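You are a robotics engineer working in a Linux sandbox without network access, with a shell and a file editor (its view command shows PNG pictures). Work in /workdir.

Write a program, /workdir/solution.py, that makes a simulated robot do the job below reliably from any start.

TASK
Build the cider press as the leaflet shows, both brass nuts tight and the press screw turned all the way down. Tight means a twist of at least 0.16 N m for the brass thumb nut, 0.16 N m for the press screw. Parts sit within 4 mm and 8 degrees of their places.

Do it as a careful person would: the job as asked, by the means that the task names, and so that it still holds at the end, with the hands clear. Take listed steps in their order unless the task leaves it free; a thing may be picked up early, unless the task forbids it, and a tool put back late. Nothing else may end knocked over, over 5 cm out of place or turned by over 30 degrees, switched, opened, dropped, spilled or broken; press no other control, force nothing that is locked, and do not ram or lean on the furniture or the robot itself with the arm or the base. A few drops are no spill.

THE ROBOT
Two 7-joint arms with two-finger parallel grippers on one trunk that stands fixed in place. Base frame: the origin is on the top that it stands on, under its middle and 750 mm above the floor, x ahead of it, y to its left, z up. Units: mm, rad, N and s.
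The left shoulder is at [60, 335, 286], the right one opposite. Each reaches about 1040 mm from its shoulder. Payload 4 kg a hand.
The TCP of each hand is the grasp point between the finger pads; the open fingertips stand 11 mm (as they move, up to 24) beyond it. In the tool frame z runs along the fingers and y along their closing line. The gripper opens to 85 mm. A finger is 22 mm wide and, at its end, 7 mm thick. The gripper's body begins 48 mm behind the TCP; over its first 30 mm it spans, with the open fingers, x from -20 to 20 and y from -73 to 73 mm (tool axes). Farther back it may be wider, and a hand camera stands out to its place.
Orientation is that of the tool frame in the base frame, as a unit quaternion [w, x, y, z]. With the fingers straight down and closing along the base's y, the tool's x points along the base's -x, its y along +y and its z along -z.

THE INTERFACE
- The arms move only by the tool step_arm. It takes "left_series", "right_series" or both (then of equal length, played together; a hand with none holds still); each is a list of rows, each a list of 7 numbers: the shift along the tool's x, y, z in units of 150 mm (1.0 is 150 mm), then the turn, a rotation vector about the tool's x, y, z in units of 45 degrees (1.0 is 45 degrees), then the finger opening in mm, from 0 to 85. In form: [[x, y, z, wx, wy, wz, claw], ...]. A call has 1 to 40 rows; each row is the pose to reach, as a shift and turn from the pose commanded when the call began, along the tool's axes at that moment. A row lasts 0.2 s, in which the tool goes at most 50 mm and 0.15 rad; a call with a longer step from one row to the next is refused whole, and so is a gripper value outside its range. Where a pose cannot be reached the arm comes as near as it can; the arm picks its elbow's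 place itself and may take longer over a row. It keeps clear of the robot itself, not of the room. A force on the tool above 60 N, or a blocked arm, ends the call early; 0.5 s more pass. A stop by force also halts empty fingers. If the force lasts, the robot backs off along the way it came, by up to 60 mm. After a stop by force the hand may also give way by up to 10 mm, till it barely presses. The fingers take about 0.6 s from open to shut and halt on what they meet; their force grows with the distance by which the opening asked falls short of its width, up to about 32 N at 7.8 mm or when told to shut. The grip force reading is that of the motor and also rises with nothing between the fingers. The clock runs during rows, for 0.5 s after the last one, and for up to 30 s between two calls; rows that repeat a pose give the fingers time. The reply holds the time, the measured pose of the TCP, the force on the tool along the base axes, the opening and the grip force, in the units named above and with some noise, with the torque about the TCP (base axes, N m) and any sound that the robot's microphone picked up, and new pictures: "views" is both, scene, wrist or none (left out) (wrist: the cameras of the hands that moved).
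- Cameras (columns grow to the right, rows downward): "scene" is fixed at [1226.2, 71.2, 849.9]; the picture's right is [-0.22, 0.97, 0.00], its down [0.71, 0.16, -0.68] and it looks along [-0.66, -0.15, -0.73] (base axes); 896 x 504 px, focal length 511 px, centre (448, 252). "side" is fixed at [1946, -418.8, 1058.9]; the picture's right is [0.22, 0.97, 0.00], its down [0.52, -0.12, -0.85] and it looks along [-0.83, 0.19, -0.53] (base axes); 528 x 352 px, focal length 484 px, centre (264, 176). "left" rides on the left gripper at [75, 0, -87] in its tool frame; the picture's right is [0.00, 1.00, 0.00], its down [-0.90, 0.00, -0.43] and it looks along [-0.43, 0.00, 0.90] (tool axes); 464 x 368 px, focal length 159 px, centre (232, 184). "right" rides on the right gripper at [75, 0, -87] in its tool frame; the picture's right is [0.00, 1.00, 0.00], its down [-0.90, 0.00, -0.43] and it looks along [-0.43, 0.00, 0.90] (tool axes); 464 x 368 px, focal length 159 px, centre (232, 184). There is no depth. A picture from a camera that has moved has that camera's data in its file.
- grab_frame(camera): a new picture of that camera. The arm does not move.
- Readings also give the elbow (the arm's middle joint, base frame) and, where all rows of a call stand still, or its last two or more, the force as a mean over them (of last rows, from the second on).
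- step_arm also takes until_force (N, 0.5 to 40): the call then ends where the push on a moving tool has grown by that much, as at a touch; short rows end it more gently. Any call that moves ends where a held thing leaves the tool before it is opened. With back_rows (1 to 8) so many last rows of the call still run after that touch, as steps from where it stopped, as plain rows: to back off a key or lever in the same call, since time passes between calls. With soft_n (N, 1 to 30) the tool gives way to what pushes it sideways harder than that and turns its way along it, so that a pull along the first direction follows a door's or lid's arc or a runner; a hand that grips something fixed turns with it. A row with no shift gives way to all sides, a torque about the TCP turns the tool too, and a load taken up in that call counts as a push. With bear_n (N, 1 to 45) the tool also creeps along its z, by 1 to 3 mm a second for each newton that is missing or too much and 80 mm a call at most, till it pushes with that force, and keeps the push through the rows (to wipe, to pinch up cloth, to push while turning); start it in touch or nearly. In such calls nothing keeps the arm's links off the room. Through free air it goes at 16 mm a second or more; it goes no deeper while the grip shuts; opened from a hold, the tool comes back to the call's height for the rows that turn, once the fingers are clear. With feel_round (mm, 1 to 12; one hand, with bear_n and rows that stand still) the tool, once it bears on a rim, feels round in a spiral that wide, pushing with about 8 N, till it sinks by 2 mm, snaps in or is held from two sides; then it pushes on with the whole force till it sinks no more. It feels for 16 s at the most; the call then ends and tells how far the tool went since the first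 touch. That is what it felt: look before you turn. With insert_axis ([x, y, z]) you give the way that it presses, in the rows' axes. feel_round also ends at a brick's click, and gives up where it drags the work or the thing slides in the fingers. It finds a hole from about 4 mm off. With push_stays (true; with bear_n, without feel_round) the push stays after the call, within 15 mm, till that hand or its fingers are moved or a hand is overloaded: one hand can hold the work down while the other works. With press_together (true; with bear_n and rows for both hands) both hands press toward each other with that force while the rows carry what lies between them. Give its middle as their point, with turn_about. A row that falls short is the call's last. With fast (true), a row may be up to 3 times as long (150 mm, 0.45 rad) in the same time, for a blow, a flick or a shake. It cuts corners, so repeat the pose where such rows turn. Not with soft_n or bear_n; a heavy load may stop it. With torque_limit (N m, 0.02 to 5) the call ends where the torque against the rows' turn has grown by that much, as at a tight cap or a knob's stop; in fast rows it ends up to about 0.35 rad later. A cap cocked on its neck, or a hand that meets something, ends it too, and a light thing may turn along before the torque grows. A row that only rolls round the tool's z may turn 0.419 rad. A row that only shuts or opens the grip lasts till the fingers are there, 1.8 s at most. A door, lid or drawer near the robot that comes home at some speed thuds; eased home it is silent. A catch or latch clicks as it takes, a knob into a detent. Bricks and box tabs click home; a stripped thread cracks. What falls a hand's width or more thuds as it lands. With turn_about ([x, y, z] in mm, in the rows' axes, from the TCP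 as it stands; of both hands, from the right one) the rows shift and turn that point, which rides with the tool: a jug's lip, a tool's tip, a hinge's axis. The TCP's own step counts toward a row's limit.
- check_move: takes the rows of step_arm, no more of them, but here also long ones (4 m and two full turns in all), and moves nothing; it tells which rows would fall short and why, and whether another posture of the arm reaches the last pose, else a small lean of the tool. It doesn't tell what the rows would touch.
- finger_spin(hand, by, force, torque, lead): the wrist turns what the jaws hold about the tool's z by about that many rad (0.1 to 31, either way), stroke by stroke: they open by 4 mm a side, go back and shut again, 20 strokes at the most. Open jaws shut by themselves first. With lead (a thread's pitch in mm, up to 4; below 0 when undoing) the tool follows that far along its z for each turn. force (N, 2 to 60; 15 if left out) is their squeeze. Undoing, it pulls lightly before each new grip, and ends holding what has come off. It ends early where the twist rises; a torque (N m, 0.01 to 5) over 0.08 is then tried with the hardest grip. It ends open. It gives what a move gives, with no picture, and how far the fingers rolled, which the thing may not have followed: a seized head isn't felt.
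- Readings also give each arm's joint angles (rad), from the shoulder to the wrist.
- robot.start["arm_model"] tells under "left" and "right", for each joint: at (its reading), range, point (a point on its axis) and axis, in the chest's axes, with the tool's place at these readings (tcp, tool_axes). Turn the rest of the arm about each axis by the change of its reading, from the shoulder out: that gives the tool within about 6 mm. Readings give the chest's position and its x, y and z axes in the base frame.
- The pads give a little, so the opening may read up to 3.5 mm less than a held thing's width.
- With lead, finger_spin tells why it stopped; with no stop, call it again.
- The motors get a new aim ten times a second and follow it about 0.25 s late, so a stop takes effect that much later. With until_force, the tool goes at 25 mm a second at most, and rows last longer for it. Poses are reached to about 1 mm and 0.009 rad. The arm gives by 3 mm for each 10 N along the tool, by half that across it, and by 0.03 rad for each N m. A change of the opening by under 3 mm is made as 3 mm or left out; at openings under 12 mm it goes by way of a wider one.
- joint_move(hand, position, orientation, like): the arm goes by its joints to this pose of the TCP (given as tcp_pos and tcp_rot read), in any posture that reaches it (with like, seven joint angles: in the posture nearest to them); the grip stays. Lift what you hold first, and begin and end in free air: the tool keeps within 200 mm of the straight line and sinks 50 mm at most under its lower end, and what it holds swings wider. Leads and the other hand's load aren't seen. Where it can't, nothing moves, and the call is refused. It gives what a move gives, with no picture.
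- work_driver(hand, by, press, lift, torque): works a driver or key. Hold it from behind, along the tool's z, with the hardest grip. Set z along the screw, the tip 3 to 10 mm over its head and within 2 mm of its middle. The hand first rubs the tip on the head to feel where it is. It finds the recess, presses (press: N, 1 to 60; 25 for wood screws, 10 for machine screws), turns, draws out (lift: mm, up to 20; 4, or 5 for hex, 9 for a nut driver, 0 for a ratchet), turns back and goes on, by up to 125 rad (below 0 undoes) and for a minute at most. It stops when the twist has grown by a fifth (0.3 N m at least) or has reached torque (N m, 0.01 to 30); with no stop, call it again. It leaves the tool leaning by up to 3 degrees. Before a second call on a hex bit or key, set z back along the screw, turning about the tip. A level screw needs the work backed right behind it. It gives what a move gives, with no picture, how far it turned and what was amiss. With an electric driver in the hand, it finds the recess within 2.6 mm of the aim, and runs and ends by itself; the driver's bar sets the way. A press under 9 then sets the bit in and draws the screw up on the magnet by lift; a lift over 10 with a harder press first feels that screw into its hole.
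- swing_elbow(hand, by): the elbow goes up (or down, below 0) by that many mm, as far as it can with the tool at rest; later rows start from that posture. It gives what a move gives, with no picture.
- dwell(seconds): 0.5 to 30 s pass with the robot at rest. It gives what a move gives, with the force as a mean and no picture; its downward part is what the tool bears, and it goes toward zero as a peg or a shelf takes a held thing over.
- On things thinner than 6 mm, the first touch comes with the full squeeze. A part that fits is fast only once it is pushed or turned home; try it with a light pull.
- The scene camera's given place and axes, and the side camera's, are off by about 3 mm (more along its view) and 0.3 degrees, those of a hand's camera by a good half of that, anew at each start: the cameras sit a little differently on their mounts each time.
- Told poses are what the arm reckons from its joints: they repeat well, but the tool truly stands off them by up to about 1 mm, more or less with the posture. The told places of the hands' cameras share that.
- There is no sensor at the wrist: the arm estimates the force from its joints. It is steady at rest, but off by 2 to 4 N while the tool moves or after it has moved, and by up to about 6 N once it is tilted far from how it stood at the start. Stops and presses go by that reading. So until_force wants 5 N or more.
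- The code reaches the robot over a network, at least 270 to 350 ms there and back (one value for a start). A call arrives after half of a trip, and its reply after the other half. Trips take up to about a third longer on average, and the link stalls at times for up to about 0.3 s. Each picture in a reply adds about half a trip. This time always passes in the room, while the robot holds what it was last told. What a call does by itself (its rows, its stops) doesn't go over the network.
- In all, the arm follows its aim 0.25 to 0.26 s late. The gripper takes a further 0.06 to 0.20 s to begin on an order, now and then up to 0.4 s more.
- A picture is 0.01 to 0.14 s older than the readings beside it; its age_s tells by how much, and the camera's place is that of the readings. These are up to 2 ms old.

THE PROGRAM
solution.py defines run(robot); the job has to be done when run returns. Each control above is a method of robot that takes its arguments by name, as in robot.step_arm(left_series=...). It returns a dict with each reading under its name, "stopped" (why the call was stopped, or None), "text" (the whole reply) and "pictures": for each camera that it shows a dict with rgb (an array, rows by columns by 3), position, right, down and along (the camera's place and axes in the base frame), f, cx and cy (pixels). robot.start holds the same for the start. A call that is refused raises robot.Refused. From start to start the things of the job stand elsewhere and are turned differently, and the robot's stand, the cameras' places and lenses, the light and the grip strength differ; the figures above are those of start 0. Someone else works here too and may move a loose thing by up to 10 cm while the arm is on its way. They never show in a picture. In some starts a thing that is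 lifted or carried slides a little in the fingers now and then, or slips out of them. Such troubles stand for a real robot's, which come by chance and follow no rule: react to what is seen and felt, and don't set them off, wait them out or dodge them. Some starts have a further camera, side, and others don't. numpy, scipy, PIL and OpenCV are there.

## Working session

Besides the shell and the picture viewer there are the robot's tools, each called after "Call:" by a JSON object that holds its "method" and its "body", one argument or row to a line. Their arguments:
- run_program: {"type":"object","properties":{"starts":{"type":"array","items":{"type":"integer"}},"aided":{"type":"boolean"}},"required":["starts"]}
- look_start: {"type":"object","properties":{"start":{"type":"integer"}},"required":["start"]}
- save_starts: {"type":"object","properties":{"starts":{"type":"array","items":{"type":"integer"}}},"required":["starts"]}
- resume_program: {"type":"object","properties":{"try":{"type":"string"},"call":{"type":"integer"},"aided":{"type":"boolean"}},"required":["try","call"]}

Start 0 reads:
time_s: 0.0
left_tcp_pos: [443.0, 124.5, 313.5]
left_tcp_rot: [0.0, -0.002, 1.0, 0.0]
left_force: [0.0, 0.0, 0.0]
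left_wrist_torque: [-0.01, 0.01, 0.0]
left_grip_width: 85.1
left_grasp_force: 0.0
left_joint angles: [0.045, 0.377, -0.653, 1.452, 0.23, 1.389, 2.433]
left_elbow: [210.9, 330.0, 677.8]
right_tcp_pos: [451.8, -301.8, 323.1]
right_tcp_rot: [0.001, -0.001, 1.0, 0.001]
right_force: [0.2, -0.1, 0.0]
right_wrist_torque: [0.0, 0.04, 0.01]
right_grip_width: 85.1
right_grasp_force: 0.0
right_joint angles: [-0.808, 0.581, -1.47, 1.55, 0.578, 1.531, 2.477]
right_elbow: [208.0, -500.9, 641.0]
chest position: [-0.1, -0.0, 285.8]
chest axes: [[1.0, 0.0004, 0.0], [-0.0004, 1.0, 0.0], [0.0, 0.0, 1.0]]
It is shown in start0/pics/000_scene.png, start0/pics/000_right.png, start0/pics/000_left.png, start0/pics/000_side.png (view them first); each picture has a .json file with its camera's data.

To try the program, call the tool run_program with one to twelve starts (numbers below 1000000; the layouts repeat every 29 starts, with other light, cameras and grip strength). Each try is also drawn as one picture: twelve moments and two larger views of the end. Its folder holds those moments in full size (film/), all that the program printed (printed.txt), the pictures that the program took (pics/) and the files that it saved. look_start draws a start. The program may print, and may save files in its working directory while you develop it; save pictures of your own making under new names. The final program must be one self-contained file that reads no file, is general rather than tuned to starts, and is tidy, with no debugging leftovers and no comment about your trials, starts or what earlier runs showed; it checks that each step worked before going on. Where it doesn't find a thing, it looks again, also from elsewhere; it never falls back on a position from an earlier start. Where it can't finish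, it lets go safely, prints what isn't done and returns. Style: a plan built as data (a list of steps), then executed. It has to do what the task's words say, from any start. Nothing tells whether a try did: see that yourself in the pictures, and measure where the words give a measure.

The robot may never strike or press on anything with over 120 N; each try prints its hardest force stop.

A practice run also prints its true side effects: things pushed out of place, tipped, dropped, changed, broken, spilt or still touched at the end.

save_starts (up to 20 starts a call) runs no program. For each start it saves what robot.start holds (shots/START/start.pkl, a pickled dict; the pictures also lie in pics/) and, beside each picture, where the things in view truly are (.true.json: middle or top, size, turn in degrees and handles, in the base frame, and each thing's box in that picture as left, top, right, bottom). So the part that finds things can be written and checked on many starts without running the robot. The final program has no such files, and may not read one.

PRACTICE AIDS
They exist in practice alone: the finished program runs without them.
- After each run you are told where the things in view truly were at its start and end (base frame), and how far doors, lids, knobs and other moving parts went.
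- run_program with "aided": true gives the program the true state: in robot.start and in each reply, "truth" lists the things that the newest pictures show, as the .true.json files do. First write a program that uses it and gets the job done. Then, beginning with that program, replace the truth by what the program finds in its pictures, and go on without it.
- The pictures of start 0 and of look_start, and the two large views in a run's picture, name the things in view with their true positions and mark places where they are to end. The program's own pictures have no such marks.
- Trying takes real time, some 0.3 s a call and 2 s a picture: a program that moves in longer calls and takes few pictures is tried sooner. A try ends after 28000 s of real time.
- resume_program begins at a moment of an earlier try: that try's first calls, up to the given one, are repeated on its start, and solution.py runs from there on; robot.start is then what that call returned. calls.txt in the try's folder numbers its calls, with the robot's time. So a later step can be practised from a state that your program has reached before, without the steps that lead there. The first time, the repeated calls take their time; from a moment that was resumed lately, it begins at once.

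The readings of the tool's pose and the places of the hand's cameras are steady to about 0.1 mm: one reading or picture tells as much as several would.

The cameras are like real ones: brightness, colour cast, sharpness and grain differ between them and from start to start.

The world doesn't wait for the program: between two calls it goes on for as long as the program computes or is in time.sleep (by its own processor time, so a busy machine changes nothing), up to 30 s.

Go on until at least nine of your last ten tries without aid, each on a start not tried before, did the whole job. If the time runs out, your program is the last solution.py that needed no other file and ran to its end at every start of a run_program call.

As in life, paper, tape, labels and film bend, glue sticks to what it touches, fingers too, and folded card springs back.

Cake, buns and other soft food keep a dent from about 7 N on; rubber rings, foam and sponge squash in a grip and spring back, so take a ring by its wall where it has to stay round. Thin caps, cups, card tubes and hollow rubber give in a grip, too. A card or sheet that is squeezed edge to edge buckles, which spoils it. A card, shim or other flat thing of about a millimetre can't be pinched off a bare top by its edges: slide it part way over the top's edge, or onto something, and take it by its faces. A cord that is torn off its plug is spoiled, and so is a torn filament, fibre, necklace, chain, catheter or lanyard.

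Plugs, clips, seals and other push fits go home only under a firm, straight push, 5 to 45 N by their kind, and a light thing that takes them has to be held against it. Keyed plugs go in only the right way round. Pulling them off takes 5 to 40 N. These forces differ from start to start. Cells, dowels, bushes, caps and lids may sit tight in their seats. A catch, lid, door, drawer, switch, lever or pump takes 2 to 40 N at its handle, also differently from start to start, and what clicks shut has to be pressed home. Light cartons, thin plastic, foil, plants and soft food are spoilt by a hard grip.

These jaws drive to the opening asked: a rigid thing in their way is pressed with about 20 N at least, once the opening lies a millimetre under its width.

```bash
cd /workdir; ls -laR . | head -50; cat start0/pics/*.json; nproc; free -g; python3 -c "import numpy, scipy, cv2, PIL; print(numpy.__version__, scipy.__version__, cv2.__version__, PIL.__version__)"
```

```text
.:
total 16
drwxr-xr-x  4 agent agent 4096 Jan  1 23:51 .
drwxr-xr-x 22 root  root  4096 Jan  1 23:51 ..
drwxr-xr-x  2 agent agent 4096 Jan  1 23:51 pics
drwxr-xr-x  3 agent agent 4096 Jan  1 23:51 start0

./pics:
total 8
drwxr-xr-x 2 agent agent 4096 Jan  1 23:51 .
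drwxr-xr-x 4 agent agent 4096 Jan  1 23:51 ..

./start0:
total 12
drwxr-xr-x 3 agent agent 4096 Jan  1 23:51 .
drwxr-xr-x 4 agent agent 4096 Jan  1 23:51 ..
drwxr-xr-x 2 agent agent 4096 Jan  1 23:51 pics

./start0/pics:
total 1584
drwxr-xr-x 2 agent agent   4096 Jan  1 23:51 .
drwxr-xr-x 3 agent agent   4096 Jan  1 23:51 ..
-rw-r--r-- 1 agent agent    191 Jan  1  1970 000_left.json
-rw-r--r-- 1 agent agent 300091 Jan  1  1970 000_left.png
-rw-r--r-- 1 agent agent    193 Jan  1  1970 000_right.json
-rw-r--r-- 1 agent agent 264865 Jan  1  1970 000_right.png
-rw-r--r-- 1 agent agent    195 Jan  1  1970 000_scene.json
-rw-r--r-- 1 agent agent 681753 Jan  1  1970 000_scene.png
-rw-r--r-- 1 agent agent    195 Jan  1  1970 000_side.json
-rw-r--r-- 1 agent agent 340631 Jan  1  1970 000_side.png
{"position": [367.4, 124.3, 400.8], "right": [-0.0018, 1.0, 0.0002], "down": [0.9025, 0.0016, 0.4306], "along": [0.4306, 0.001, -0.9025], "f": 158.9, "cx": 232.0, "cy": 184.0, "age_s": 0.039}{"position": [376.9, -300.3, 409.5], "right": [-0.0006, 1.0, 0.0004], "down": [0.9019, 0.0004, 0.4319], "along": [0.4319, 0.0006, -0.9019], "f": 158.9, "cx": 232.0, "cy": 184.0, "age_s": 0.035}{"position": [1226.2, 71.2, 849.9], "right": [-0.2246, 0.9744, 0.0], "down": [0.7149, 0.1648, -0.6796], "along": [-0.6622, -0.1526, -0.7336], "f": 511.1, "cx": 448.0, "cy": 252.0, "age_s": 0.126}{"position": [1946.0, -418.8, 1058.9], "right": [0.2222, 0.975, 0.0], "down": [0.5187, -0.1182, -0.8467], "along": [-0.8256, 0.1881, -0.532], "f": 483.6, "cx": 264.0, "cy": 176.0, "age_s": 0.086}2
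               total        used        free      shared  buff/cache   available
Mem:               3           0           3           0           0           3
Swap:              0           0           0
2.3.5 1.16.1 4.12.0 12.3.0
```

View /workdir/start0/pics/000_scene.png

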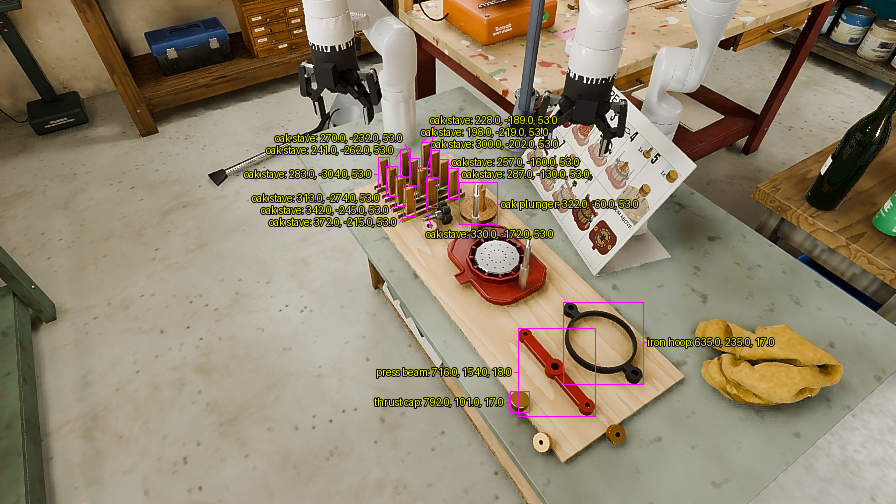

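View /workdir/start0/pics/000_right.png

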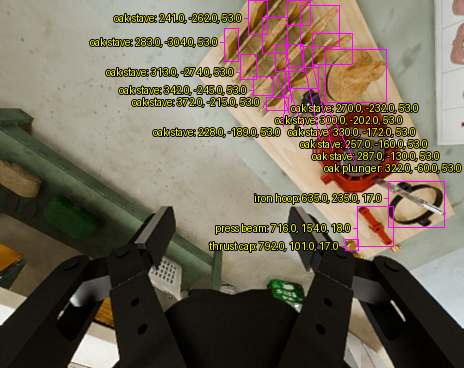

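View /workdir/start0/pics/000_left.png

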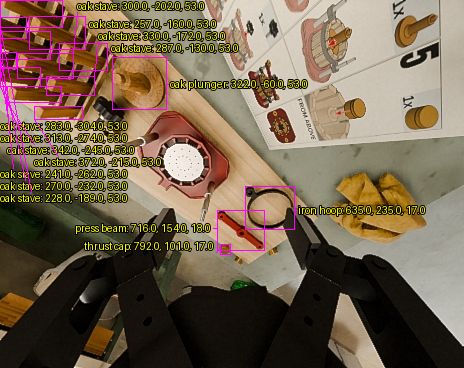

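View /workdir/start0/pics/000_side.png

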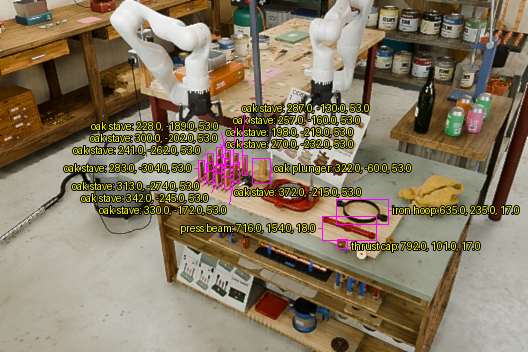

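Call:
{"method": "save_starts", "body": {
  "starts": [0,1,2,3,4,5,6,7,8,9,10,11,12,13,14,15,16,17,18,19]
}}

```text
shots/0: start.pkl, pics/000_scene.true.json, pics/000_right.true.json, pics/000_left.true.json, pics/000_side.true.json
shots/1: start.pkl, pics/000_scene.true.json, pics/000_right.true.json, pics/000_left.true.json, pics/000_side.true.json
shots/2: start.pkl, pics/000_scene.true.json, pics/000_right.true.json, pics/000_left.true.json, pics/000_side.true.json
shots/3: start.pkl, pics/000_scene.true.json, pics/000_right.true.json, pics/000_left.true.json, pics/000_side.true.json
shots/4: start.pkl, pics/000_scene.true.json, pics/000_right.true.json, pics/000_left.true.json, pics/000_side.true.json
shots/5: start.pkl, pics/000_scene.true.json, pics/000_right.true.json, pics/000_left.true.json, pics/000_side.true.json
shots/6: start.pkl, pics/000_scene.true.json, pics/000_right.true.json, pics/000_left.true.json, pics/000_side.true.json
shots/7: start.pkl, pics/000_scene.true.json, pics/000_right.true.json, pics/000_left.true.json, pics/000_side.true.json
shots/8: start.pkl, pics/000_scene.true.json, pics/000_right.true.json, pics/000_left.true.json, pics/000_side.true.json
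shots/9: start.pkl, pics/000_scene.true.json, pics/000_right.true.json, pics/000_left.true.json, pics/000_side.true.json
shots/10: start.pkl, pics/000_scene.true.json, pics/000_right.true.json, pics/000_left.true.json, pics/000_side.true.json
shots/11: start.pkl, pics/000_scene.true.json, pics/000_right.true.json, pics/000_left.true.json, pics/000_side.true.json
shots/12: start.pkl, pics/000_scene.true.json, pics/000_right.true.json, pics/000_left.true.json, pics/000_side.true.json
shots/13: start.pkl, pics/000_scene.true.json, pics/000_right.true.json, pics/000_left.true.json, pics/000_side.true.json
shots/14: start.pkl, pics/000_scene.true.json, pics/000_right.true.json, pics/000_left.true.json, pics/000_side.true.json
shots/15: start.pkl, pics/000_scene.true.json, pics/000_right.true.json, pics/000_left.true.json, pics/000_side.true.json
shots/16: start.pkl, pics/000_scene.true.json, pics/000_right.true.json, pics/000_left.true.json, pics/000_side.true.json
shots/17: start.pkl, pics/000_scene.true.json, pics/000_right.true.json, pics/000_left.true.json, pics/000_side.true.json
shots/18: start.pkl, pics/000_scene.true.json, pics/000_right.true.json, pics/000_left.true.json, pics/000_side.true.json
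shots/19: start.pkl, pics/000_scene.true.json, pics/000_right.true.json, pics/000_left.true.json, pics/000_side.true.json
```

Call:
{"method": "save_starts", "body": {
  "starts": [20,21,22,23,24,25,26,27,28]
}}

```text
shots/20: start.pkl, pics/000_scene.true.json, pics/000_right.true.json, pics/000_left.true.json, pics/000_side.true.json
shots/21: start.pkl, pics/000_scene.true.json, pics/000_right.true.json, pics/000_left.true.json, pics/000_side.true.json
shots/22: start.pkl, pics/000_scene.true.json, pics/000_right.true.json, pics/000_left.true.json, pics/000_side.true.json
shots/23: start.pkl, pics/000_scene.true.json, pics/000_right.true.json, pics/000_left.true.json, pics/000_side.true.json
shots/24: start.pkl, pics/000_scene.true.json, pics/000_right.true.json, pics/000_left.true.json, pics/000_side.true.json
shots/25: start.pkl, pics/000_scene.true.json, pics/000_right.true.json, pics/000_left.true.json, pics/000_side.true.json
shots/26: start.pkl, pics/000_scene.true.json, pics/000_right.true.json, pics/000_left.true.json, pics/000_side.true.json
shots/27: start.pkl, pics/000_scene.true.json, pics/000_right.true.json, pics/000_left.true.json, pics/000_side.true.json
shots/28: start.pkl, pics/000_scene.true.json, pics/000_right.true.json, pics/000_left.true.json, pics/000_side.true.json
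```

```bash
cd /workdir; ls shots/0 shots/0/pics; cat shots/0/pics/000_scene.true.json; echo; python3 -c "
import pickle
d=pickle.load(open('shots/0/start.pkl','rb'))
for k,v in d.items():
    if k!='pictures': print(k, v)
for k,v in d['pictures'].items():
    print(k, {a:(b if a!='rgb' else b.shape) for a,b in v.items()})
"
```

```text
shots/0:
pics
start.pkl

shots/0/pics:
000_left.json
000_left.png
000_left.true.json
000_right.json
000_right.png
000_right.true.json
000_scene.json
000_scene.png
000_scene.true.json
000_side.json
000_side.png
000_side.true.json
{"time_s": 0.0, "things": [{"name": "oak stave", "centre": [283.0, -304.0, 53.0], "size": [10.0, 22.0, 88.0], "yaw": 45.0, "tilt": 0, "foot_top_z": [9.0, 97.0], "box": [378, 157, 389, 187]}, {"name": "oak stave", "centre": [313.0, -274.0, 53.0], "size": [10.0, 22.0, 88.0], "yaw": 45.0, "tilt": 0, "foot_top_z": [9.0, 97.0], "box": [386, 166, 397, 196]}, {"name": "oak stave", "centre": [342.0, -245.0, 53.0], "size": [10.0, 22.0, 88.0], "yaw": 45.0, "tilt": 0, "foot_top_z": [9.0, 97.0], "box": [395, 176, 405, 206]}, {"name": "oak stave", "centre": [372.0, -215.0, 53.0], "size": [10.0, 22.0, 88.0], "yaw": 45.0, "tilt": 0, "foot_top_z": [9.0, 97.0], "box": [403, 185, 415, 216]}, {"name": "oak stave", "centre": [241.0, -262.0, 53.0], "size": [10.0, 22.0, 88.0], "yaw": 45.0, "tilt": 0, "foot_top_z": [9.0, 97.0], "box": [400, 149, 410, 177]}, {"name": "oak stave", "centre": [270.0, -232.0, 53.0], "size": [10.0, 22.0, 88.0], "yaw": 45.0, "tilt": 0, "foot_top_z": [9.0, 97.0], "box": [409, 158, 419, 186]}, {"name": "oak stave", "centre": [300.0, -202.0, 53.0], "size": [10.0, 22.0, 88.0], "yaw": 45.0, "tilt": 0, "foot_top_z": [9.0, 97.0], "box": [417, 167, 427, 197]}, {"name": "oak stave", "centre": [330.0, -172.0, 53.0], "size":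 [10.0, 22.0, 88.0], "yaw": 45.0, "tilt": 0, "foot_top_z": [9.0, 97.0], "box": [426, 177, 437, 207]}, {"name": "oak stave", "centre": [198.0, -219.0, 53.0], "size": [10.0, 22.0, 88.0], "yaw": 45.0, "tilt": 0, "foot_top_z": [9.0, 97.0], "box": [421, 142, 431, 169]}, {"name": "oak stave", "centre": [228.0, -189.0, 53.0], "size": [10.0, 22.0, 88.0], "yaw": 45.0, "tilt": 0, "foot_top_z": [9.0, 97.0], "box": [430, 150, 439, 178]}, {"name": "oak stave", "centre": [257.0, -160.0, 53.0], "size": [10.0, 22.0, 88.0], "yaw": 45.0, "tilt": 0, "foot_top_z": [9.0, 97.0], "box": [439, 159, 448, 189]}, {"name": "oak stave", "centre": [287.0, -130.0, 53.0], "size": [10.0, 22.0, 88.0], "yaw": 45.0, "tilt": 0, "foot_top_z": [9.0, 97.0], "box": [448, 168, 458, 198]}, {"name": "iron hoop", "centre": [635.0, 235.0, 17.0], "size": [199.0, 132.0, 16.0], "yaw": 45.0, "tilt": 0, "foot_top_z": [9.0, 25.0], "box": [563, 302, 643, 384]}, {"name": "oak plunger", "centre": [322.0, -60.0, 53.0], "size": [90.0, 90.0, 88.0], "yaw": 45.0, "tilt": 0, "foot_top_z": [9.0, 97.0], "box": [459, 182, 497, 224]}, {"name": "thrust cap", "centre": [792.0, 101.0, 17.0], "size": [32.0, 32.0, 16.0], "yaw": 62.0, "tilt": 0, "foot_top_z": [9.0, 25.0], "box": [510, 391, 529, 412]}, {"name": "press beam", "centre": [716.0, 154.0, 18.0], "size": [198.0, 34.0, 18.0], "yaw": 45.0, "tilt": 0, "foot_top_z": [9.0, 27.0], "box": [518, 328, 595, 416]}]}
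stopped None
text time_s: 0.0
left_tcp_pos: [443.0, 124.5, 313.5]
left_tcp_rot: [0.0, -0.002, 1.0, 0.0]
left_force: [0.0, 0.0, 0.0]
left_wrist_torque: [-0.01, 0.01, 0.0]
left_grip_width: 85.1
left_grasp_force: 0.0
left_joint angles: [0.045, 0.377, -0.653, 1.452, 0.23, 1.389, 2.433]
left_elbow: [210.9, 330.0, 677.8]
right_tcp_pos: [451.8, -301.8, 323.1]
right_tcp_rot: [0.001, -0.001, 1.0, 0.001]
right_force: [0.2, -0.1, 0.0]
right_wrist_torque: [0.0, 0.04, 0.01]
right_grip_width: 85.1
right_grasp_force: 0.0
right_joint angles: [-0.808, 0.581, -1.47, 1.55, 0.578, 1.531, 2.477]
right_elbow: [208.0, -500.9, 641.0]
chest position: [-0.1, -0.0, 285.8]
chest axes: [[1.0, 0.0004, 0.0], [-0.0004, 1.0, 0.0], [0.0, 0.0, 1.0]]
time_s 0.0
left_tcp_pos [443.0, 124.5, 313.5]
left_tcp_rot [0.0, -0.002, 1.0, 0.0]
left_force [0.0, 0.0, 0.0]
left_wrist_torque [-0.01, 0.01, 0.0]
left_grip_width 85.1
left_grasp_force 0.0
left_joint angles [0.045, 0.377, -0.653, 1.452, 0.23, 1.389, 2.433]
left_elbow [210.9, 330.0, 677.8]
right_tcp_pos [451.8, -301.8, 323.1]
right_tcp_rot [0.001, -0.001, 1.0, 0.001]
right_force [0.2, -0.1, 0.0]
right_wrist_torque [0.0, 0.04, 0.01]
right_grip_width 85.1
right_grasp_force 0.0
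right_joint angles [-0.808, 0.581, -1.47, 1.55, 0.578, 1.531, 2.477]
right_elbow [208.0, -500.9, 641.0]
chest position [-0.1, -0.0, 285.8]
chest axes [[1.0, 0.0004, 0.0], [-0.0004, 1.0, 0.0], [0.0, 0.0, 1.0]]
arm_model {'left': {'at': [0.04573, 0.37717, -0.6524, 1.45264, 0.23038, 1.38876, 2.43351], 'range': [[-3.05433, 3.05433], [-2.19911, 2.19911], [-3.05433, 3.05433], [0.03491, 2.53073], [-3.05433, 3.05433], [-2.04204, 2.04204], [-3.05433, 3.05433]], 'point': [[60.0, 330.0, -128.3], [60.2, 335.4, 0.0], [137.9, 338.2, 195.6], [211.5, 329.7, 392.7], [363.7, 191.9, 356.4], [442.9, 124.2, 337.2], [442.9, 124.2, 169.7]], 'axis': [[0.0, 0.0, -1.0], [0.0458, 0.999, 0.0], [0.3678, -0.0169, 0.9297], [0.6003, 0.7679, -0.2236], [0.7486, -0.6378, -0.181], [0.6487, 0.761, 0.001], [0.0007, 0.0007, -1.0]], 'slides': [False, False, False, False, False, False, False], 'tcp': [443.0, 124.3, 27.7], 'tool_axes': [[-1.0, -0.0022, -0.0007], [-0.0022, 1.0, 0.0007], [0.0007, 0.0007, -1.0]]}, 'right': {'at': [-0.80896, 0.58032, -1.46939, 1.54985, 0.57788, 1.53065, 2.47697], 'range': [[-3.05433, 3.05433], [-2.19911, 2.19911], [-3.05433, 3.05433], [0.03491, 2.53073], [-3.05433, 3.05433], [-2.04204, 2.04204], [-3.05433, 3.05433]], 'point': [[60.0, -330.0, -128.3], [56.1, -333.7, 0.0], [131.1, -421.6, 176.0], [207.6, -500.8, 355.4], [368.2, -367.9, 351.0], [451.4, -302.4, 346.9], [451.6, -302.1, 179.5]], 'axis': [[0.0, 0.0, 1.0], [0.7236, 0.6903, 0.0], [-0.3785, 0.3968, -0.8363], [-0.5011, 0.6718, 0.5455], [-0.786, -0.6171, 0.0379], [-0.6175, 0.7866, -0.0005], [-0.002, -0.001, 1.0]], 'slides': [False, False, False, False, False, False, False], 'tcp': [451.9, -301.9, 37.4], 'tool_axes': [[-1.0, -0.001, -0.002], [-0.001, 1.0, 0.001], [0.002, 0.001, -1.0]]}}
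scene {'position': array([1226.2,   71.2,  849.9]), 'right': array([-0.2246,  0.9744,  0.    ]), 'down': array([ 0.7149,  0.1648, -0.6796]), 'along': array([-0.6622, -0.1526, -0.7336]), 'f': 511.1, 'cx': 448.0, 'cy': 252.0, 'age_s': 0.126, 'rgb': (504, 896, 3)}
right {'position': array([ 376.9, -300.3,  409.5]), 'right': array([-6.e-04,  1.e+00,  4.e-04]), 'down': array([9.019e-01, 4.000e-04, 4.319e-01]), 'along': array([ 4.319e-01,  6.000e-04, -9.019e-01]), 'f': 158.9, 'cx': 232.0, 'cy': 184.0, 'age_s': 0.035, 'rgb': (368, 464, 3)}
left {'position': array([367.4, 124.3, 400.8]), 'right': array([-1.8e-03,  1.0e+00,  2.0e-04]), 'down': array([0.9025, 0.0016, 0.4306]), 'along': array([ 0.4306,  0.001 , -0.9025]), 'f': 158.9, 'cx': 232.0, 'cy': 184.0, 'age_s': 0.039, 'rgb': (368, 464, 3)}
side {'position': array([1946. , -418.8, 1058.9]), 'right': array([0.2222, 0.975 , 0.    ]), 'down': array([ 0.5187, -0.1182, -0.8467]), 'along': array([-0.8256,  0.1881, -0.532 ]), 'f': 483.6, 'cx': 264.0, 'cy': 176.0, 'age_s': 0.086, 'rgb': (352, 528, 3)}
```

```bash
cd /workdir; mkdir -p tmp; python3 -c "
from PIL import Image
import json,glob
for s in range(29):
    t=json.load(open(f'shots/{s}/pics/000_scene.true.json'))['things']
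    st=[x for x in t if x['name']=='oak stave']
    print(s,len(st),st[0]['centre'],st[0]['yaw'],st[0]['size'],[(x['name'][-5:],x['centre'],x['yaw'],x['size']) for x in t if x['name']!='oak stave'])
for k in range(5):
    W=Image.new('RGB',(896*2,504*3))
    for i in range(6):
        s=k*6+i
        if s<29: W.paste(Image.open(f'shots/{s}/pics/000_scene.png'),((i%2)*896,(i//2)*504))
    W.save(f'tmp/m{k}.png')
"
```

```text
0 12 [283.0, -304.0, 53.0] 45.0 [10.0, 22.0, 88.0] [(' hoop', [635.0, 235.0, 17.0], 45.0, [199.0, 132.0, 16.0]), ('unger', [322.0, -60.0, 53.0], 45.0, [90.0, 90.0, 88.0]), ('t cap', [792.0, 101.0, 17.0], 62.0, [32.0, 32.0, 16.0]), (' beam', [716.0, 154.0, 18.0], 45.0, [198.0, 34.0, 18.0])]
1 12 [283.0, -233.0, 53.0] 45.0 [10.0, 22.0, 88.0] [(' hoop', [635.0, 305.0, 17.0], 45.0, [199.0, 132.0, 16.0]), ('unger', [322.0, 11.0, 53.0], 45.0, [90.0, 90.0, 88.0]), ('t cap', [693.0, 120.0, 17.0], 45.0, [32.0, 32.0, 16.0]), (' beam', [716.0, 225.0, 18.0], 45.0, [198.0, 34.0, 18.0])]
2 12 [283.0, -304.0, 53.0] 45.0 [10.0, 22.0, 88.0] [(' hoop', [635.0, 235.0, 17.0], 45.0, [199.0, 132.0, 16.0]), ('unger', [322.0, -60.0, 53.0], 45.0, [90.0, 90.0, 88.0]), ('t cap', [674.0, -33.0, 14.0], -143.0, [32.0, 32.0, 16.0]), (' beam', [716.0, 154.0, 18.0], 45.0, [198.0, 34.0, 18.0])]
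3 12 [247.0, -269.0, 53.0] 45.0 [10.0, 22.0, 88.0] [(' hoop', [600.0, 270.0, 17.0], 45.0, [199.0, 132.0, 16.0]), ('unger', [286.0, -25.0, 53.0], 45.0, [90.0, 90.0, 88.0]), ('t cap', [707.0, 89.0, 17.0], -37.0, [32.0, 32.0, 16.0]), (' beam', [680.0, 190.0, 18.0], 45.0, [198.0, 34.0, 18.0])]
4 12 [283.0, -304.0, 53.0] 45.0 [10.0, 22.0, 88.0] [(' hoop', [635.0, 235.0, 17.0], 45.0, [199.0, 132.0, 16.0]), ('unger', [322.0, -60.0, 53.0], 45.0, [90.0, 90.0, 88.0]), ('t cap', [677.0, 29.0, 17.0], -41.0, [32.0, 32.0, 16.0]), (' beam', [716.0, 154.0, 18.0], 45.0, [198.0, 34.0, 18.0])]
5 12 [283.0, -304.0, 53.0] 45.0 [10.0, 22.0, 88.0] [(' hoop', [635.0, 235.0, 17.0], 45.0, [199.0, 132.0, 16.0]), ('unger', [322.0, -60.0, 53.0], 45.0, [90.0, 90.0, 88.0]), ('t cap', [728.0, 22.0, 14.0], -57.0, [32.0, 32.0, 16.0]), (' beam', [716.0, 154.0, 18.0], 45.0, [198.0, 34.0, 18.0])]
6 12 [283.0, -304.0, 53.0] 45.0 [10.0, 22.0, 88.0] [(' hoop', [653.0, 252.0, 17.0], -124.0, [199.0, 132.0, 16.0]), ('unger', [539.0, -176.0, 51.0], 134.0, [90.0, 90.0, 88.0]), ('t cap', [685.0, 5.0, 17.0], 2.0, [32.0, 32.0, 16.0]), (' beam', [716.0, 154.0, 18.0], 45.0, [198.0, 34.0, 18.0])]
7 12 [283.0, -304.0, 53.0] 45.0 [10.0, 22.0, 88.0] [(' hoop', [635.0, 235.0, 17.0], 45.0, [199.0, 132.0, 16.0]), ('unger', [322.0, -60.0, 53.0], 45.0, [90.0, 90.0, 88.0]), ('t cap', [743.0, 41.0, 15.0], 42.0, [32.0, 32.0, 16.0]), (' beam', [716.0, 154.0, 18.0], 45.0, [198.0, 34.0, 18.0])]
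8 12 [283.0, -304.0, 53.0] 45.0 [10.0, 22.0, 88.0] [(' hoop', [635.0, 235.0, 17.0], 45.0, [199.0, 132.0, 16.0]), ('unger', [322.0, -60.0, 53.0], 45.0, [90.0, 90.0, 88.0]), ('t cap', [690.0, 24.0, 17.0], -43.0, [32.0, 32.0, 16.0]), (' beam', [716.0, 154.0, 18.0], 45.0, [198.0, 34.0, 18.0])]
9 12 [283.0, -233.0, 53.0] 45.0 [10.0, 22.0, 88.0] [(' hoop', [635.0, 305.0, 17.0], 45.0, [199.0, 132.0, 16.0]), ('unger', [322.0, 11.0, 53.0], 45.0, [90.0, 90.0, 88.0]), ('t cap', [620.0, 8.0, 17.0], -81.0, [32.0, 32.0, 16.0]), (' beam', [858.0, 316.0, 9.0], 135.0, [198.0, 34.0, 18.0])]
10 12 [283.0, -304.0, 53.0] 45.0 [10.0, 22.0, 88.0] [(' hoop', [635.0, 235.0, 17.0], 45.0, [199.0, 132.0, 16.0]), ('unger', [322.0, -60.0, 53.0], 45.0, [90.0, 90.0, 88.0]), ('t cap', [787.0, 123.0, 17.0], -10.0, [32.0, 32.0, 16.0]), (' beam', [716.0, 154.0, 18.0], 45.0, [198.0, 34.0, 18.0])]
11 12 [283.0, -233.0, 53.0] 45.0 [10.0, 22.0, 88.0] [(' hoop', [635.0, 305.0, 17.0], 45.0, [199.0, 132.0, 16.0]), ('unger', [322.0, 11.0, 53.0], 45.0, [90.0, 90.0, 88.0]), ('t cap', [723.0, 150.0, 17.0], 126.0, [32.0, 32.0, 16.0]), (' beam', [716.0, 225.0, 18.0], 45.0, [198.0, 34.0, 18.0])]
12 12 [283.0, -233.0, 53.0] 45.0 [10.0, 22.0, 88.0] [(' hoop', [643.0, 330.0, 17.0], 46.0, [199.0, 132.0, 16.0]), ('unger', [322.0, 11.0, 53.0], 45.0, [90.0, 90.0, 88.0]), ('t cap', [619.0, 11.0, 17.0], 90.0, [32.0, 32.0, 16.0]), (' beam', [716.0, 225.0, 18.0], 45.0, [198.0, 34.0, 18.0])]
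13 12 [283.0, -304.0, 53.0] 45.0 [10.0, 22.0, 88.0] [(' hoop', [635.0, 235.0, 17.0], 45.0, [199.0, 132.0, 16.0]), ('unger', [322.0, -60.0, 53.0], 45.0, [90.0, 90.0, 88.0]), ('t cap', [713.0, 79.0, 17.0], -119.0, [32.0, 32.0, 16.0]), (' beam', [716.0, 154.0, 18.0], 45.0, [198.0, 34.0, 18.0])]
14 12 [283.0, -304.0, 53.0] 45.0 [10.0, 22.0, 88.0] [(' hoop', [635.0, 235.0, 17.0], 45.0, [199.0, 132.0, 16.0]), ('unger', [322.0, -60.0, 53.0], 45.0, [90.0, 90.0, 88.0]), ('t cap', [708.0, 70.0, 17.0], 71.0, [32.0, 32.0, 16.0]), (' beam', [716.0, 154.0, 18.0], 45.0, [198.0, 34.0, 18.0])]
15 12 [283.0, -233.0, 53.0] 45.0 [10.0, 22.0, 88.0] [(' hoop', [635.0, 305.0, 17.0], 45.0, [199.0, 132.0, 16.0]), ('unger', [322.0, 11.0, 53.0], 45.0, [90.0, 90.0, 88.0]), ('t cap', [650.0, 17.0, 14.0], 113.0, [32.0, 32.0, 16.0]), (' beam', [716.0, 225.0, 18.0], 45.0, [198.0, 34.0, 18.0])]
16 12 [283.0, -304.0, 53.0] 45.0 [10.0, 22.0, 88.0] [(' hoop', [635.0, 235.0, 17.0], 45.0, [199.0, 132.0, 16.0]), ('unger', [322.0, -60.0, 53.0], 45.0, [90.0, 90.0, 88.0]), ('t cap', [644.0, -61.0, 14.0], -179.0, [32.0, 32.0, 16.0]), (' beam', [716.0, 154.0, 18.0], 45.0, [198.0, 34.0, 18.0])]
17 12 [283.0, -304.0, 53.0] 45.0 [10.0, 22.0, 88.0] [(' hoop', [623.0, 271.0, 17.0], -138.0, [199.0, 132.0, 16.0]), ('unger', [322.0, -60.0, 53.0], 45.0, [90.0, 90.0, 88.0]), ('t cap', [736.0, 36.0, 15.0], 177.0, [32.0, 32.0, 16.0]), (' beam', [716.0, 154.0, 18.0], 45.0, [198.0, 34.0, 18.0])]
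18 12 [283.0, -304.0, 53.0] 45.0 [10.0, 22.0, 88.0] [(' hoop', [635.0, 235.0, 17.0], 45.0, [199.0, 132.0, 16.0]), ('unger', [322.0, -60.0, 53.0], 45.0, [90.0, 90.0, 88.0]), ('t cap', [746.0, 38.0, 13.0], 180.0, [32.0, 32.0, 16.0]), (' beam', [716.0, 154.0, 18.0], 45.0, [198.0, 34.0, 18.0])]
19 12 [283.0, -304.0, 53.0] 45.0 [10.0, 22.0, 88.0] [(' hoop', [670.0, 277.0, 17.0], -148.0, [199.0, 132.0, 16.0]), ('unger', [322.0, -60.0, 53.0], 45.0, [90.0, 90.0, 88.0]), ('t cap', [644.0, -60.0, 14.0], -70.0, [32.0, 32.0, 16.0]), (' beam', [716.0, 154.0, 18.0], 45.0, [198.0, 34.0, 18.0])]
20 12 [283.0, -304.0, 53.0] 45.0 [10.0, 22.0, 88.0] [(' hoop', [635.0, 235.0, 17.0], 45.0, [199.0, 132.0, 16.0]), ('unger', [322.0, -60.0, 53.0], 45.0, [90.0, 90.0, 88.0]), ('t cap', [725.0, 42.0, 17.0], 100.0, [32.0, 32.0, 16.0]), (' beam', [716.0, 154.0, 18.0], 45.0, [198.0, 34.0, 18.0])]
21 12 [247.0, -269.0, 53.0] 45.0 [10.0, 22.0, 88.0] [(' hoop', [600.0, 270.0, 17.0], 45.0, [199.0, 132.0, 16.0]), ('unger', [286.0, -25.0, 53.0], 45.0, [90.0, 90.0, 88.0]), ('t cap', [644.0, 29.0, 17.0], 118.0, [32.0, 32.0, 16.0]), (' beam', [680.0, 190.0, 18.0], 45.0, [198.0, 34.0, 18.0])]
22 12 [283.0, -233.0, 53.0] 45.0 [10.0, 22.0, 88.0] [(' hoop', [635.0, 305.0, 17.0], 45.0, [199.0, 132.0, 16.0]), ('unger', [322.0, 11.0, 53.0], 45.0, [90.0, 90.0, 88.0]), ('t cap', [672.0, 105.0, 17.0], 1.0, [32.0, 32.0, 16.0]), (' beam', [716.0, 225.0, 18.0], 45.0, [198.0, 34.0, 18.0])]
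23 12 [283.0, -304.0, 53.0] 45.0 [10.0, 22.0, 88.0] [(' hoop', [635.0, 235.0, 17.0], 45.0, [199.0, 132.0, 16.0]), ('unger', [322.0, -60.0, 53.0], 45.0, [90.0, 90.0, 88.0]), ('t cap', [693.0, 50.0, 17.0], 45.0, [32.0, 32.0, 16.0]), (' beam', [774.0, 195.0, 18.0], -136.0, [198.0, 34.0, 18.0])]
24 12 [283.0, -233.0, 53.0] 45.0 [10.0, 22.0, 88.0] [(' hoop', [635.0, 305.0, 17.0], 45.0, [199.0, 132.0, 16.0]), ('unger', [322.0, 11.0, 53.0], 45.0, [90.0, 90.0, 88.0]), ('t cap', [650.0, 17.0, 14.0], 108.0, [32.0, 32.0, 16.0]), (' beam', [716.0, 225.0, 18.0], 45.0, [198.0, 34.0, 18.0])]
25 12 [318.0, -198.0, 53.0] 45.0 [10.0, 22.0, 88.0] [(' hoop', [670.0, 341.0, 17.0], 45.0, [199.0, 132.0, 16.0]), ('unger', [357.0, 46.0, 53.0], 45.0, [90.0, 90.0, 88.0]), ('t cap', [706.0, 129.0, 17.0], -48.0, [32.0, 32.0, 16.0]), (' beam', [751.0, 260.0, 18.0], 45.0, [198.0, 34.0, 18.0])]
26 12 [283.0, -304.0, 53.0] 45.0 [10.0, 22.0, 88.0] [(' hoop', [672.0, 314.0, 17.0], 43.0, [199.0, 132.0, 16.0]), ('unger', [322.0, -60.0, 53.0], 45.0, [90.0, 90.0, 88.0]), ('t cap', [607.0, 123.0, 17.0], -163.0, [32.0, 32.0, 16.0]), (' beam', [734.0, 227.0, 18.0], 47.0, [198.0, 34.0, 18.0])]
27 12 [283.0, -304.0, 53.0] 45.0 [10.0, 22.0, 88.0] [(' hoop', [635.0, 235.0, 17.0], 45.0, [199.0, 132.0, 16.0]), ('unger', [322.0, -60.0, 53.0], 45.0, [90.0, 90.0, 88.0]), ('t cap', [689.0, 7.0, 17.0], 78.0, [32.0, 32.0, 16.0]), (' beam', [716.0, 154.0, 18.0], 45.0, [198.0, 34.0, 18.0])]
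28 12 [248.0, -269.0, 53.0] 45.0 [10.0, 22.0, 88.0] [(' hoop', [600.0, 270.0, 17.0], 45.0, [199.0, 132.0, 16.0]), ('unger', [286.0, -25.0, 53.0], 45.0, [90.0, 90.0, 88.0]), ('t cap', [635.0, 26.0, 17.0], 98.0, [32.0, 32.0, 16.0]), (' beam', [680.0, 190.0, 18.0], 45.0, [198.0, 34.0, 18.0])]
```

View /workdir/tmp/m0.png

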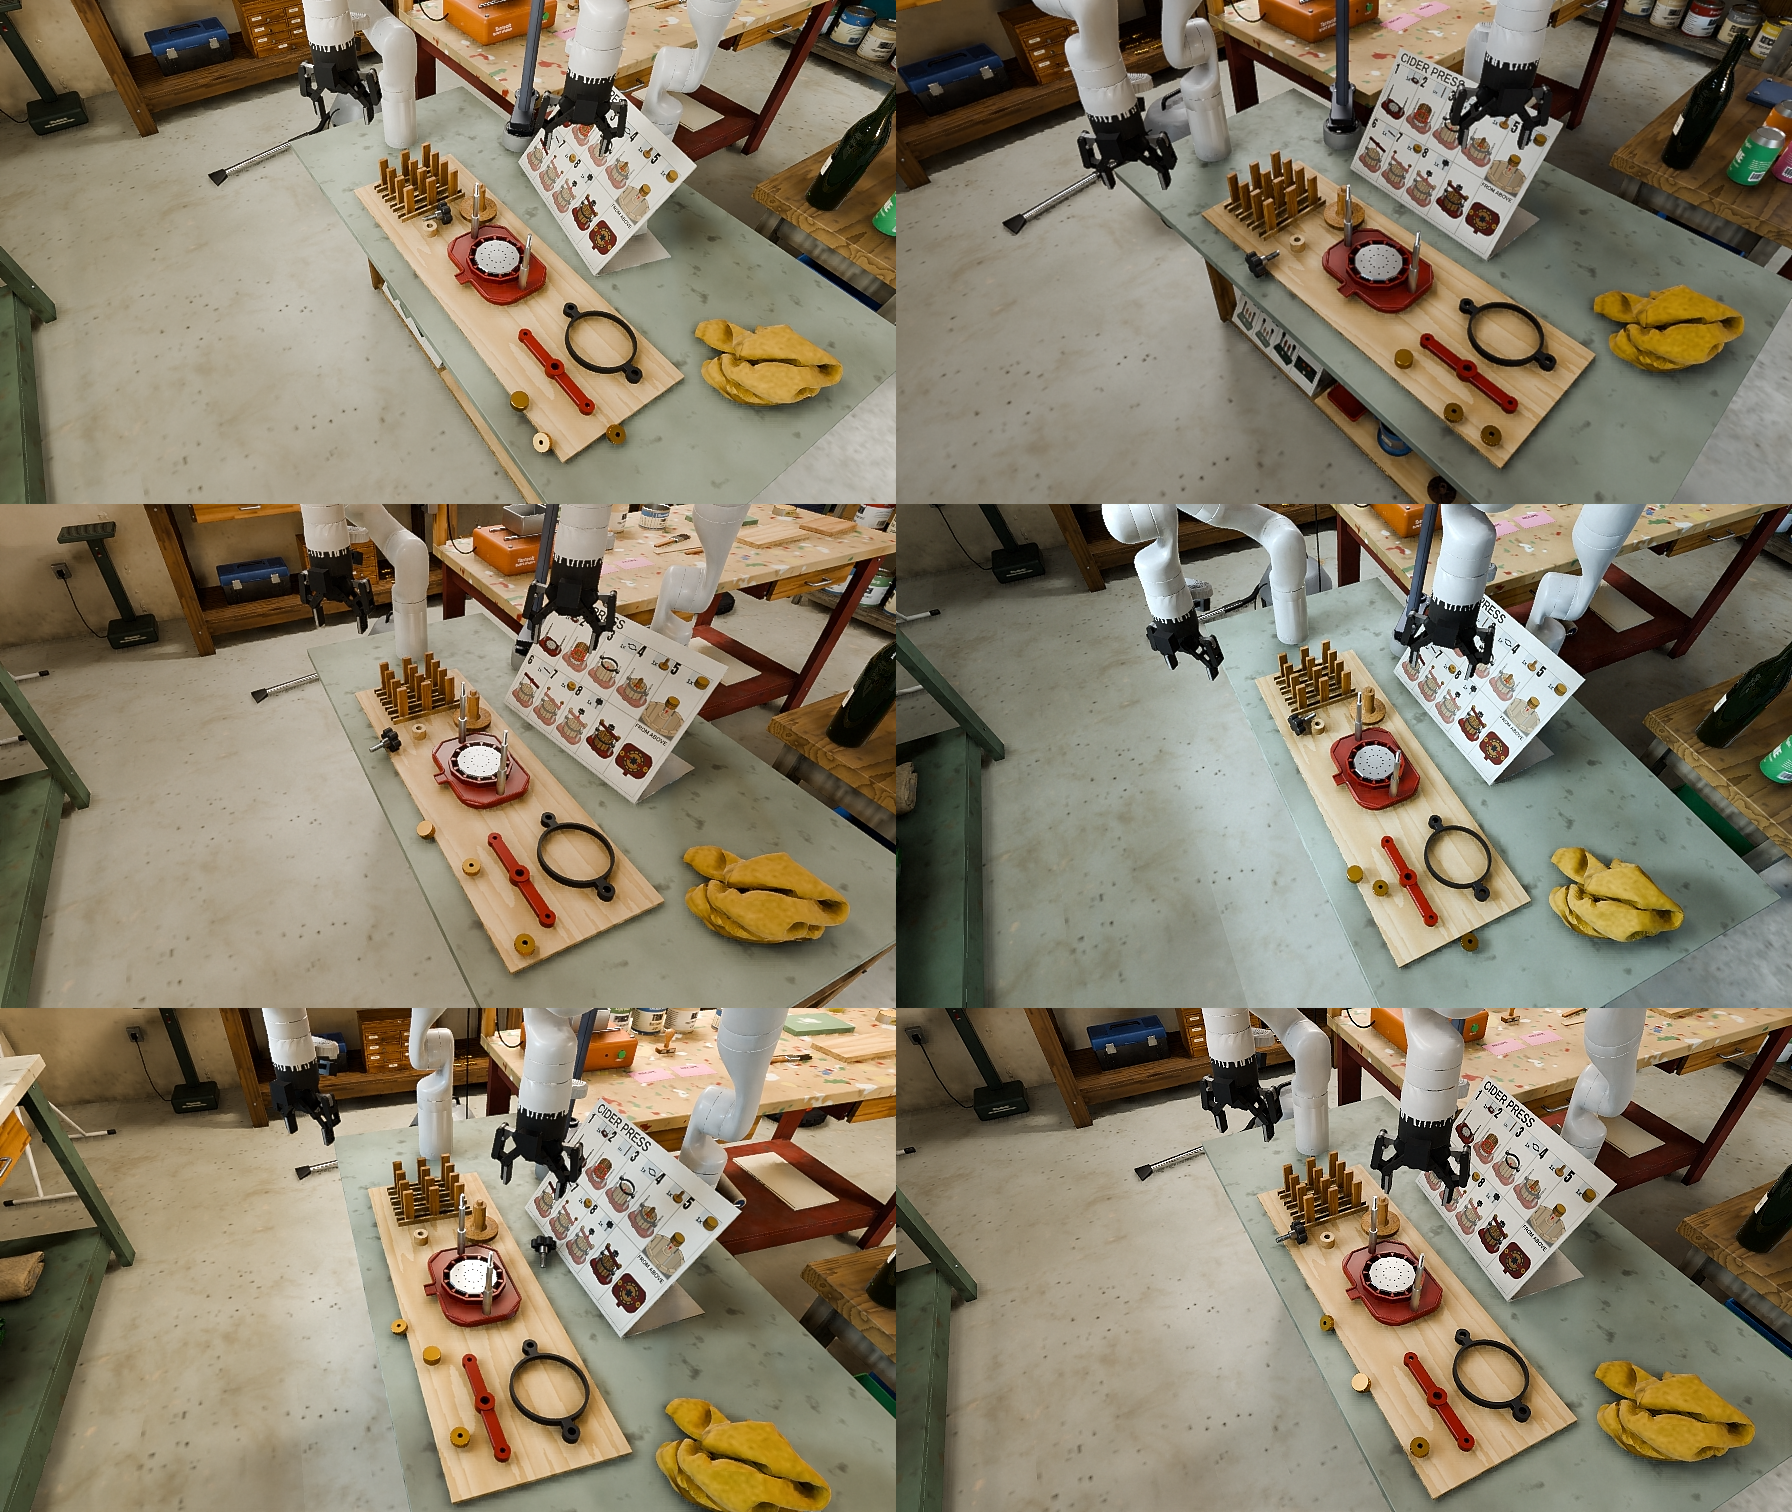

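```bash
cd /workdir; cat > tmp/ortho.py <<'EOF'
import pickle, numpy as np, cv2
from PIL import Image, ImageDraw
def ortho(pic, z=9, x0=50,x1=950,y0=-400,y1=500,res=1.0, yaw=0):
    xs=np.arange(x0,x1,res); ys=np.arange(y0,y1,res)
    X,Y=np.meshgrid(xs,ys)
    c,s=np.cos(yaw),np.sin(yaw)
    P=np.stack([c*X-s*Y,s*X+c*Y,np.full_like(X,z)],-1)-np.array(pic['position'])
    d=P@np.array(pic['along']); u=pic['cx']+pic['f']*(P@np.array(pic['right']))/d; v=pic['cy']+pic['f']*(P@np.array(pic['down']))/d
    return cv2.remap(np.asarray(pic['rgb']),(u-.5).astype('f4'),(v-.5).astype('f4'),cv2.INTER_CUBIC)[::-1]
if __name__=='__main__':
  for k in range(3):
    W=Image.new('RGB',(950*2,400*5))
    for i in range(10):
        s=k*10+i
        if s>28: break
        d=pickle.load(open(f'shots/{s}/start.pkl','rb'))
        im=Image.fromarray(ortho(d['pictures']['scene'],9,-100,900-50+0,-600,-100+0-100,1.0,np.pi/4)) if 0 else Image.fromarray(ortho(d['pictures']['scene'],9,-80,870,-550,-150,1.0,np.pi/4))
        ImageDraw.Draw(im).text((5,5),str(s),fill=(255,0,0),font_size=30)
        W.paste(im,((i%2)*950,(i//2)*400))
    W.save(f'tmp/o{k}.png')
EOF
python3 tmp/ortho.py
```

```text
(no output)
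```

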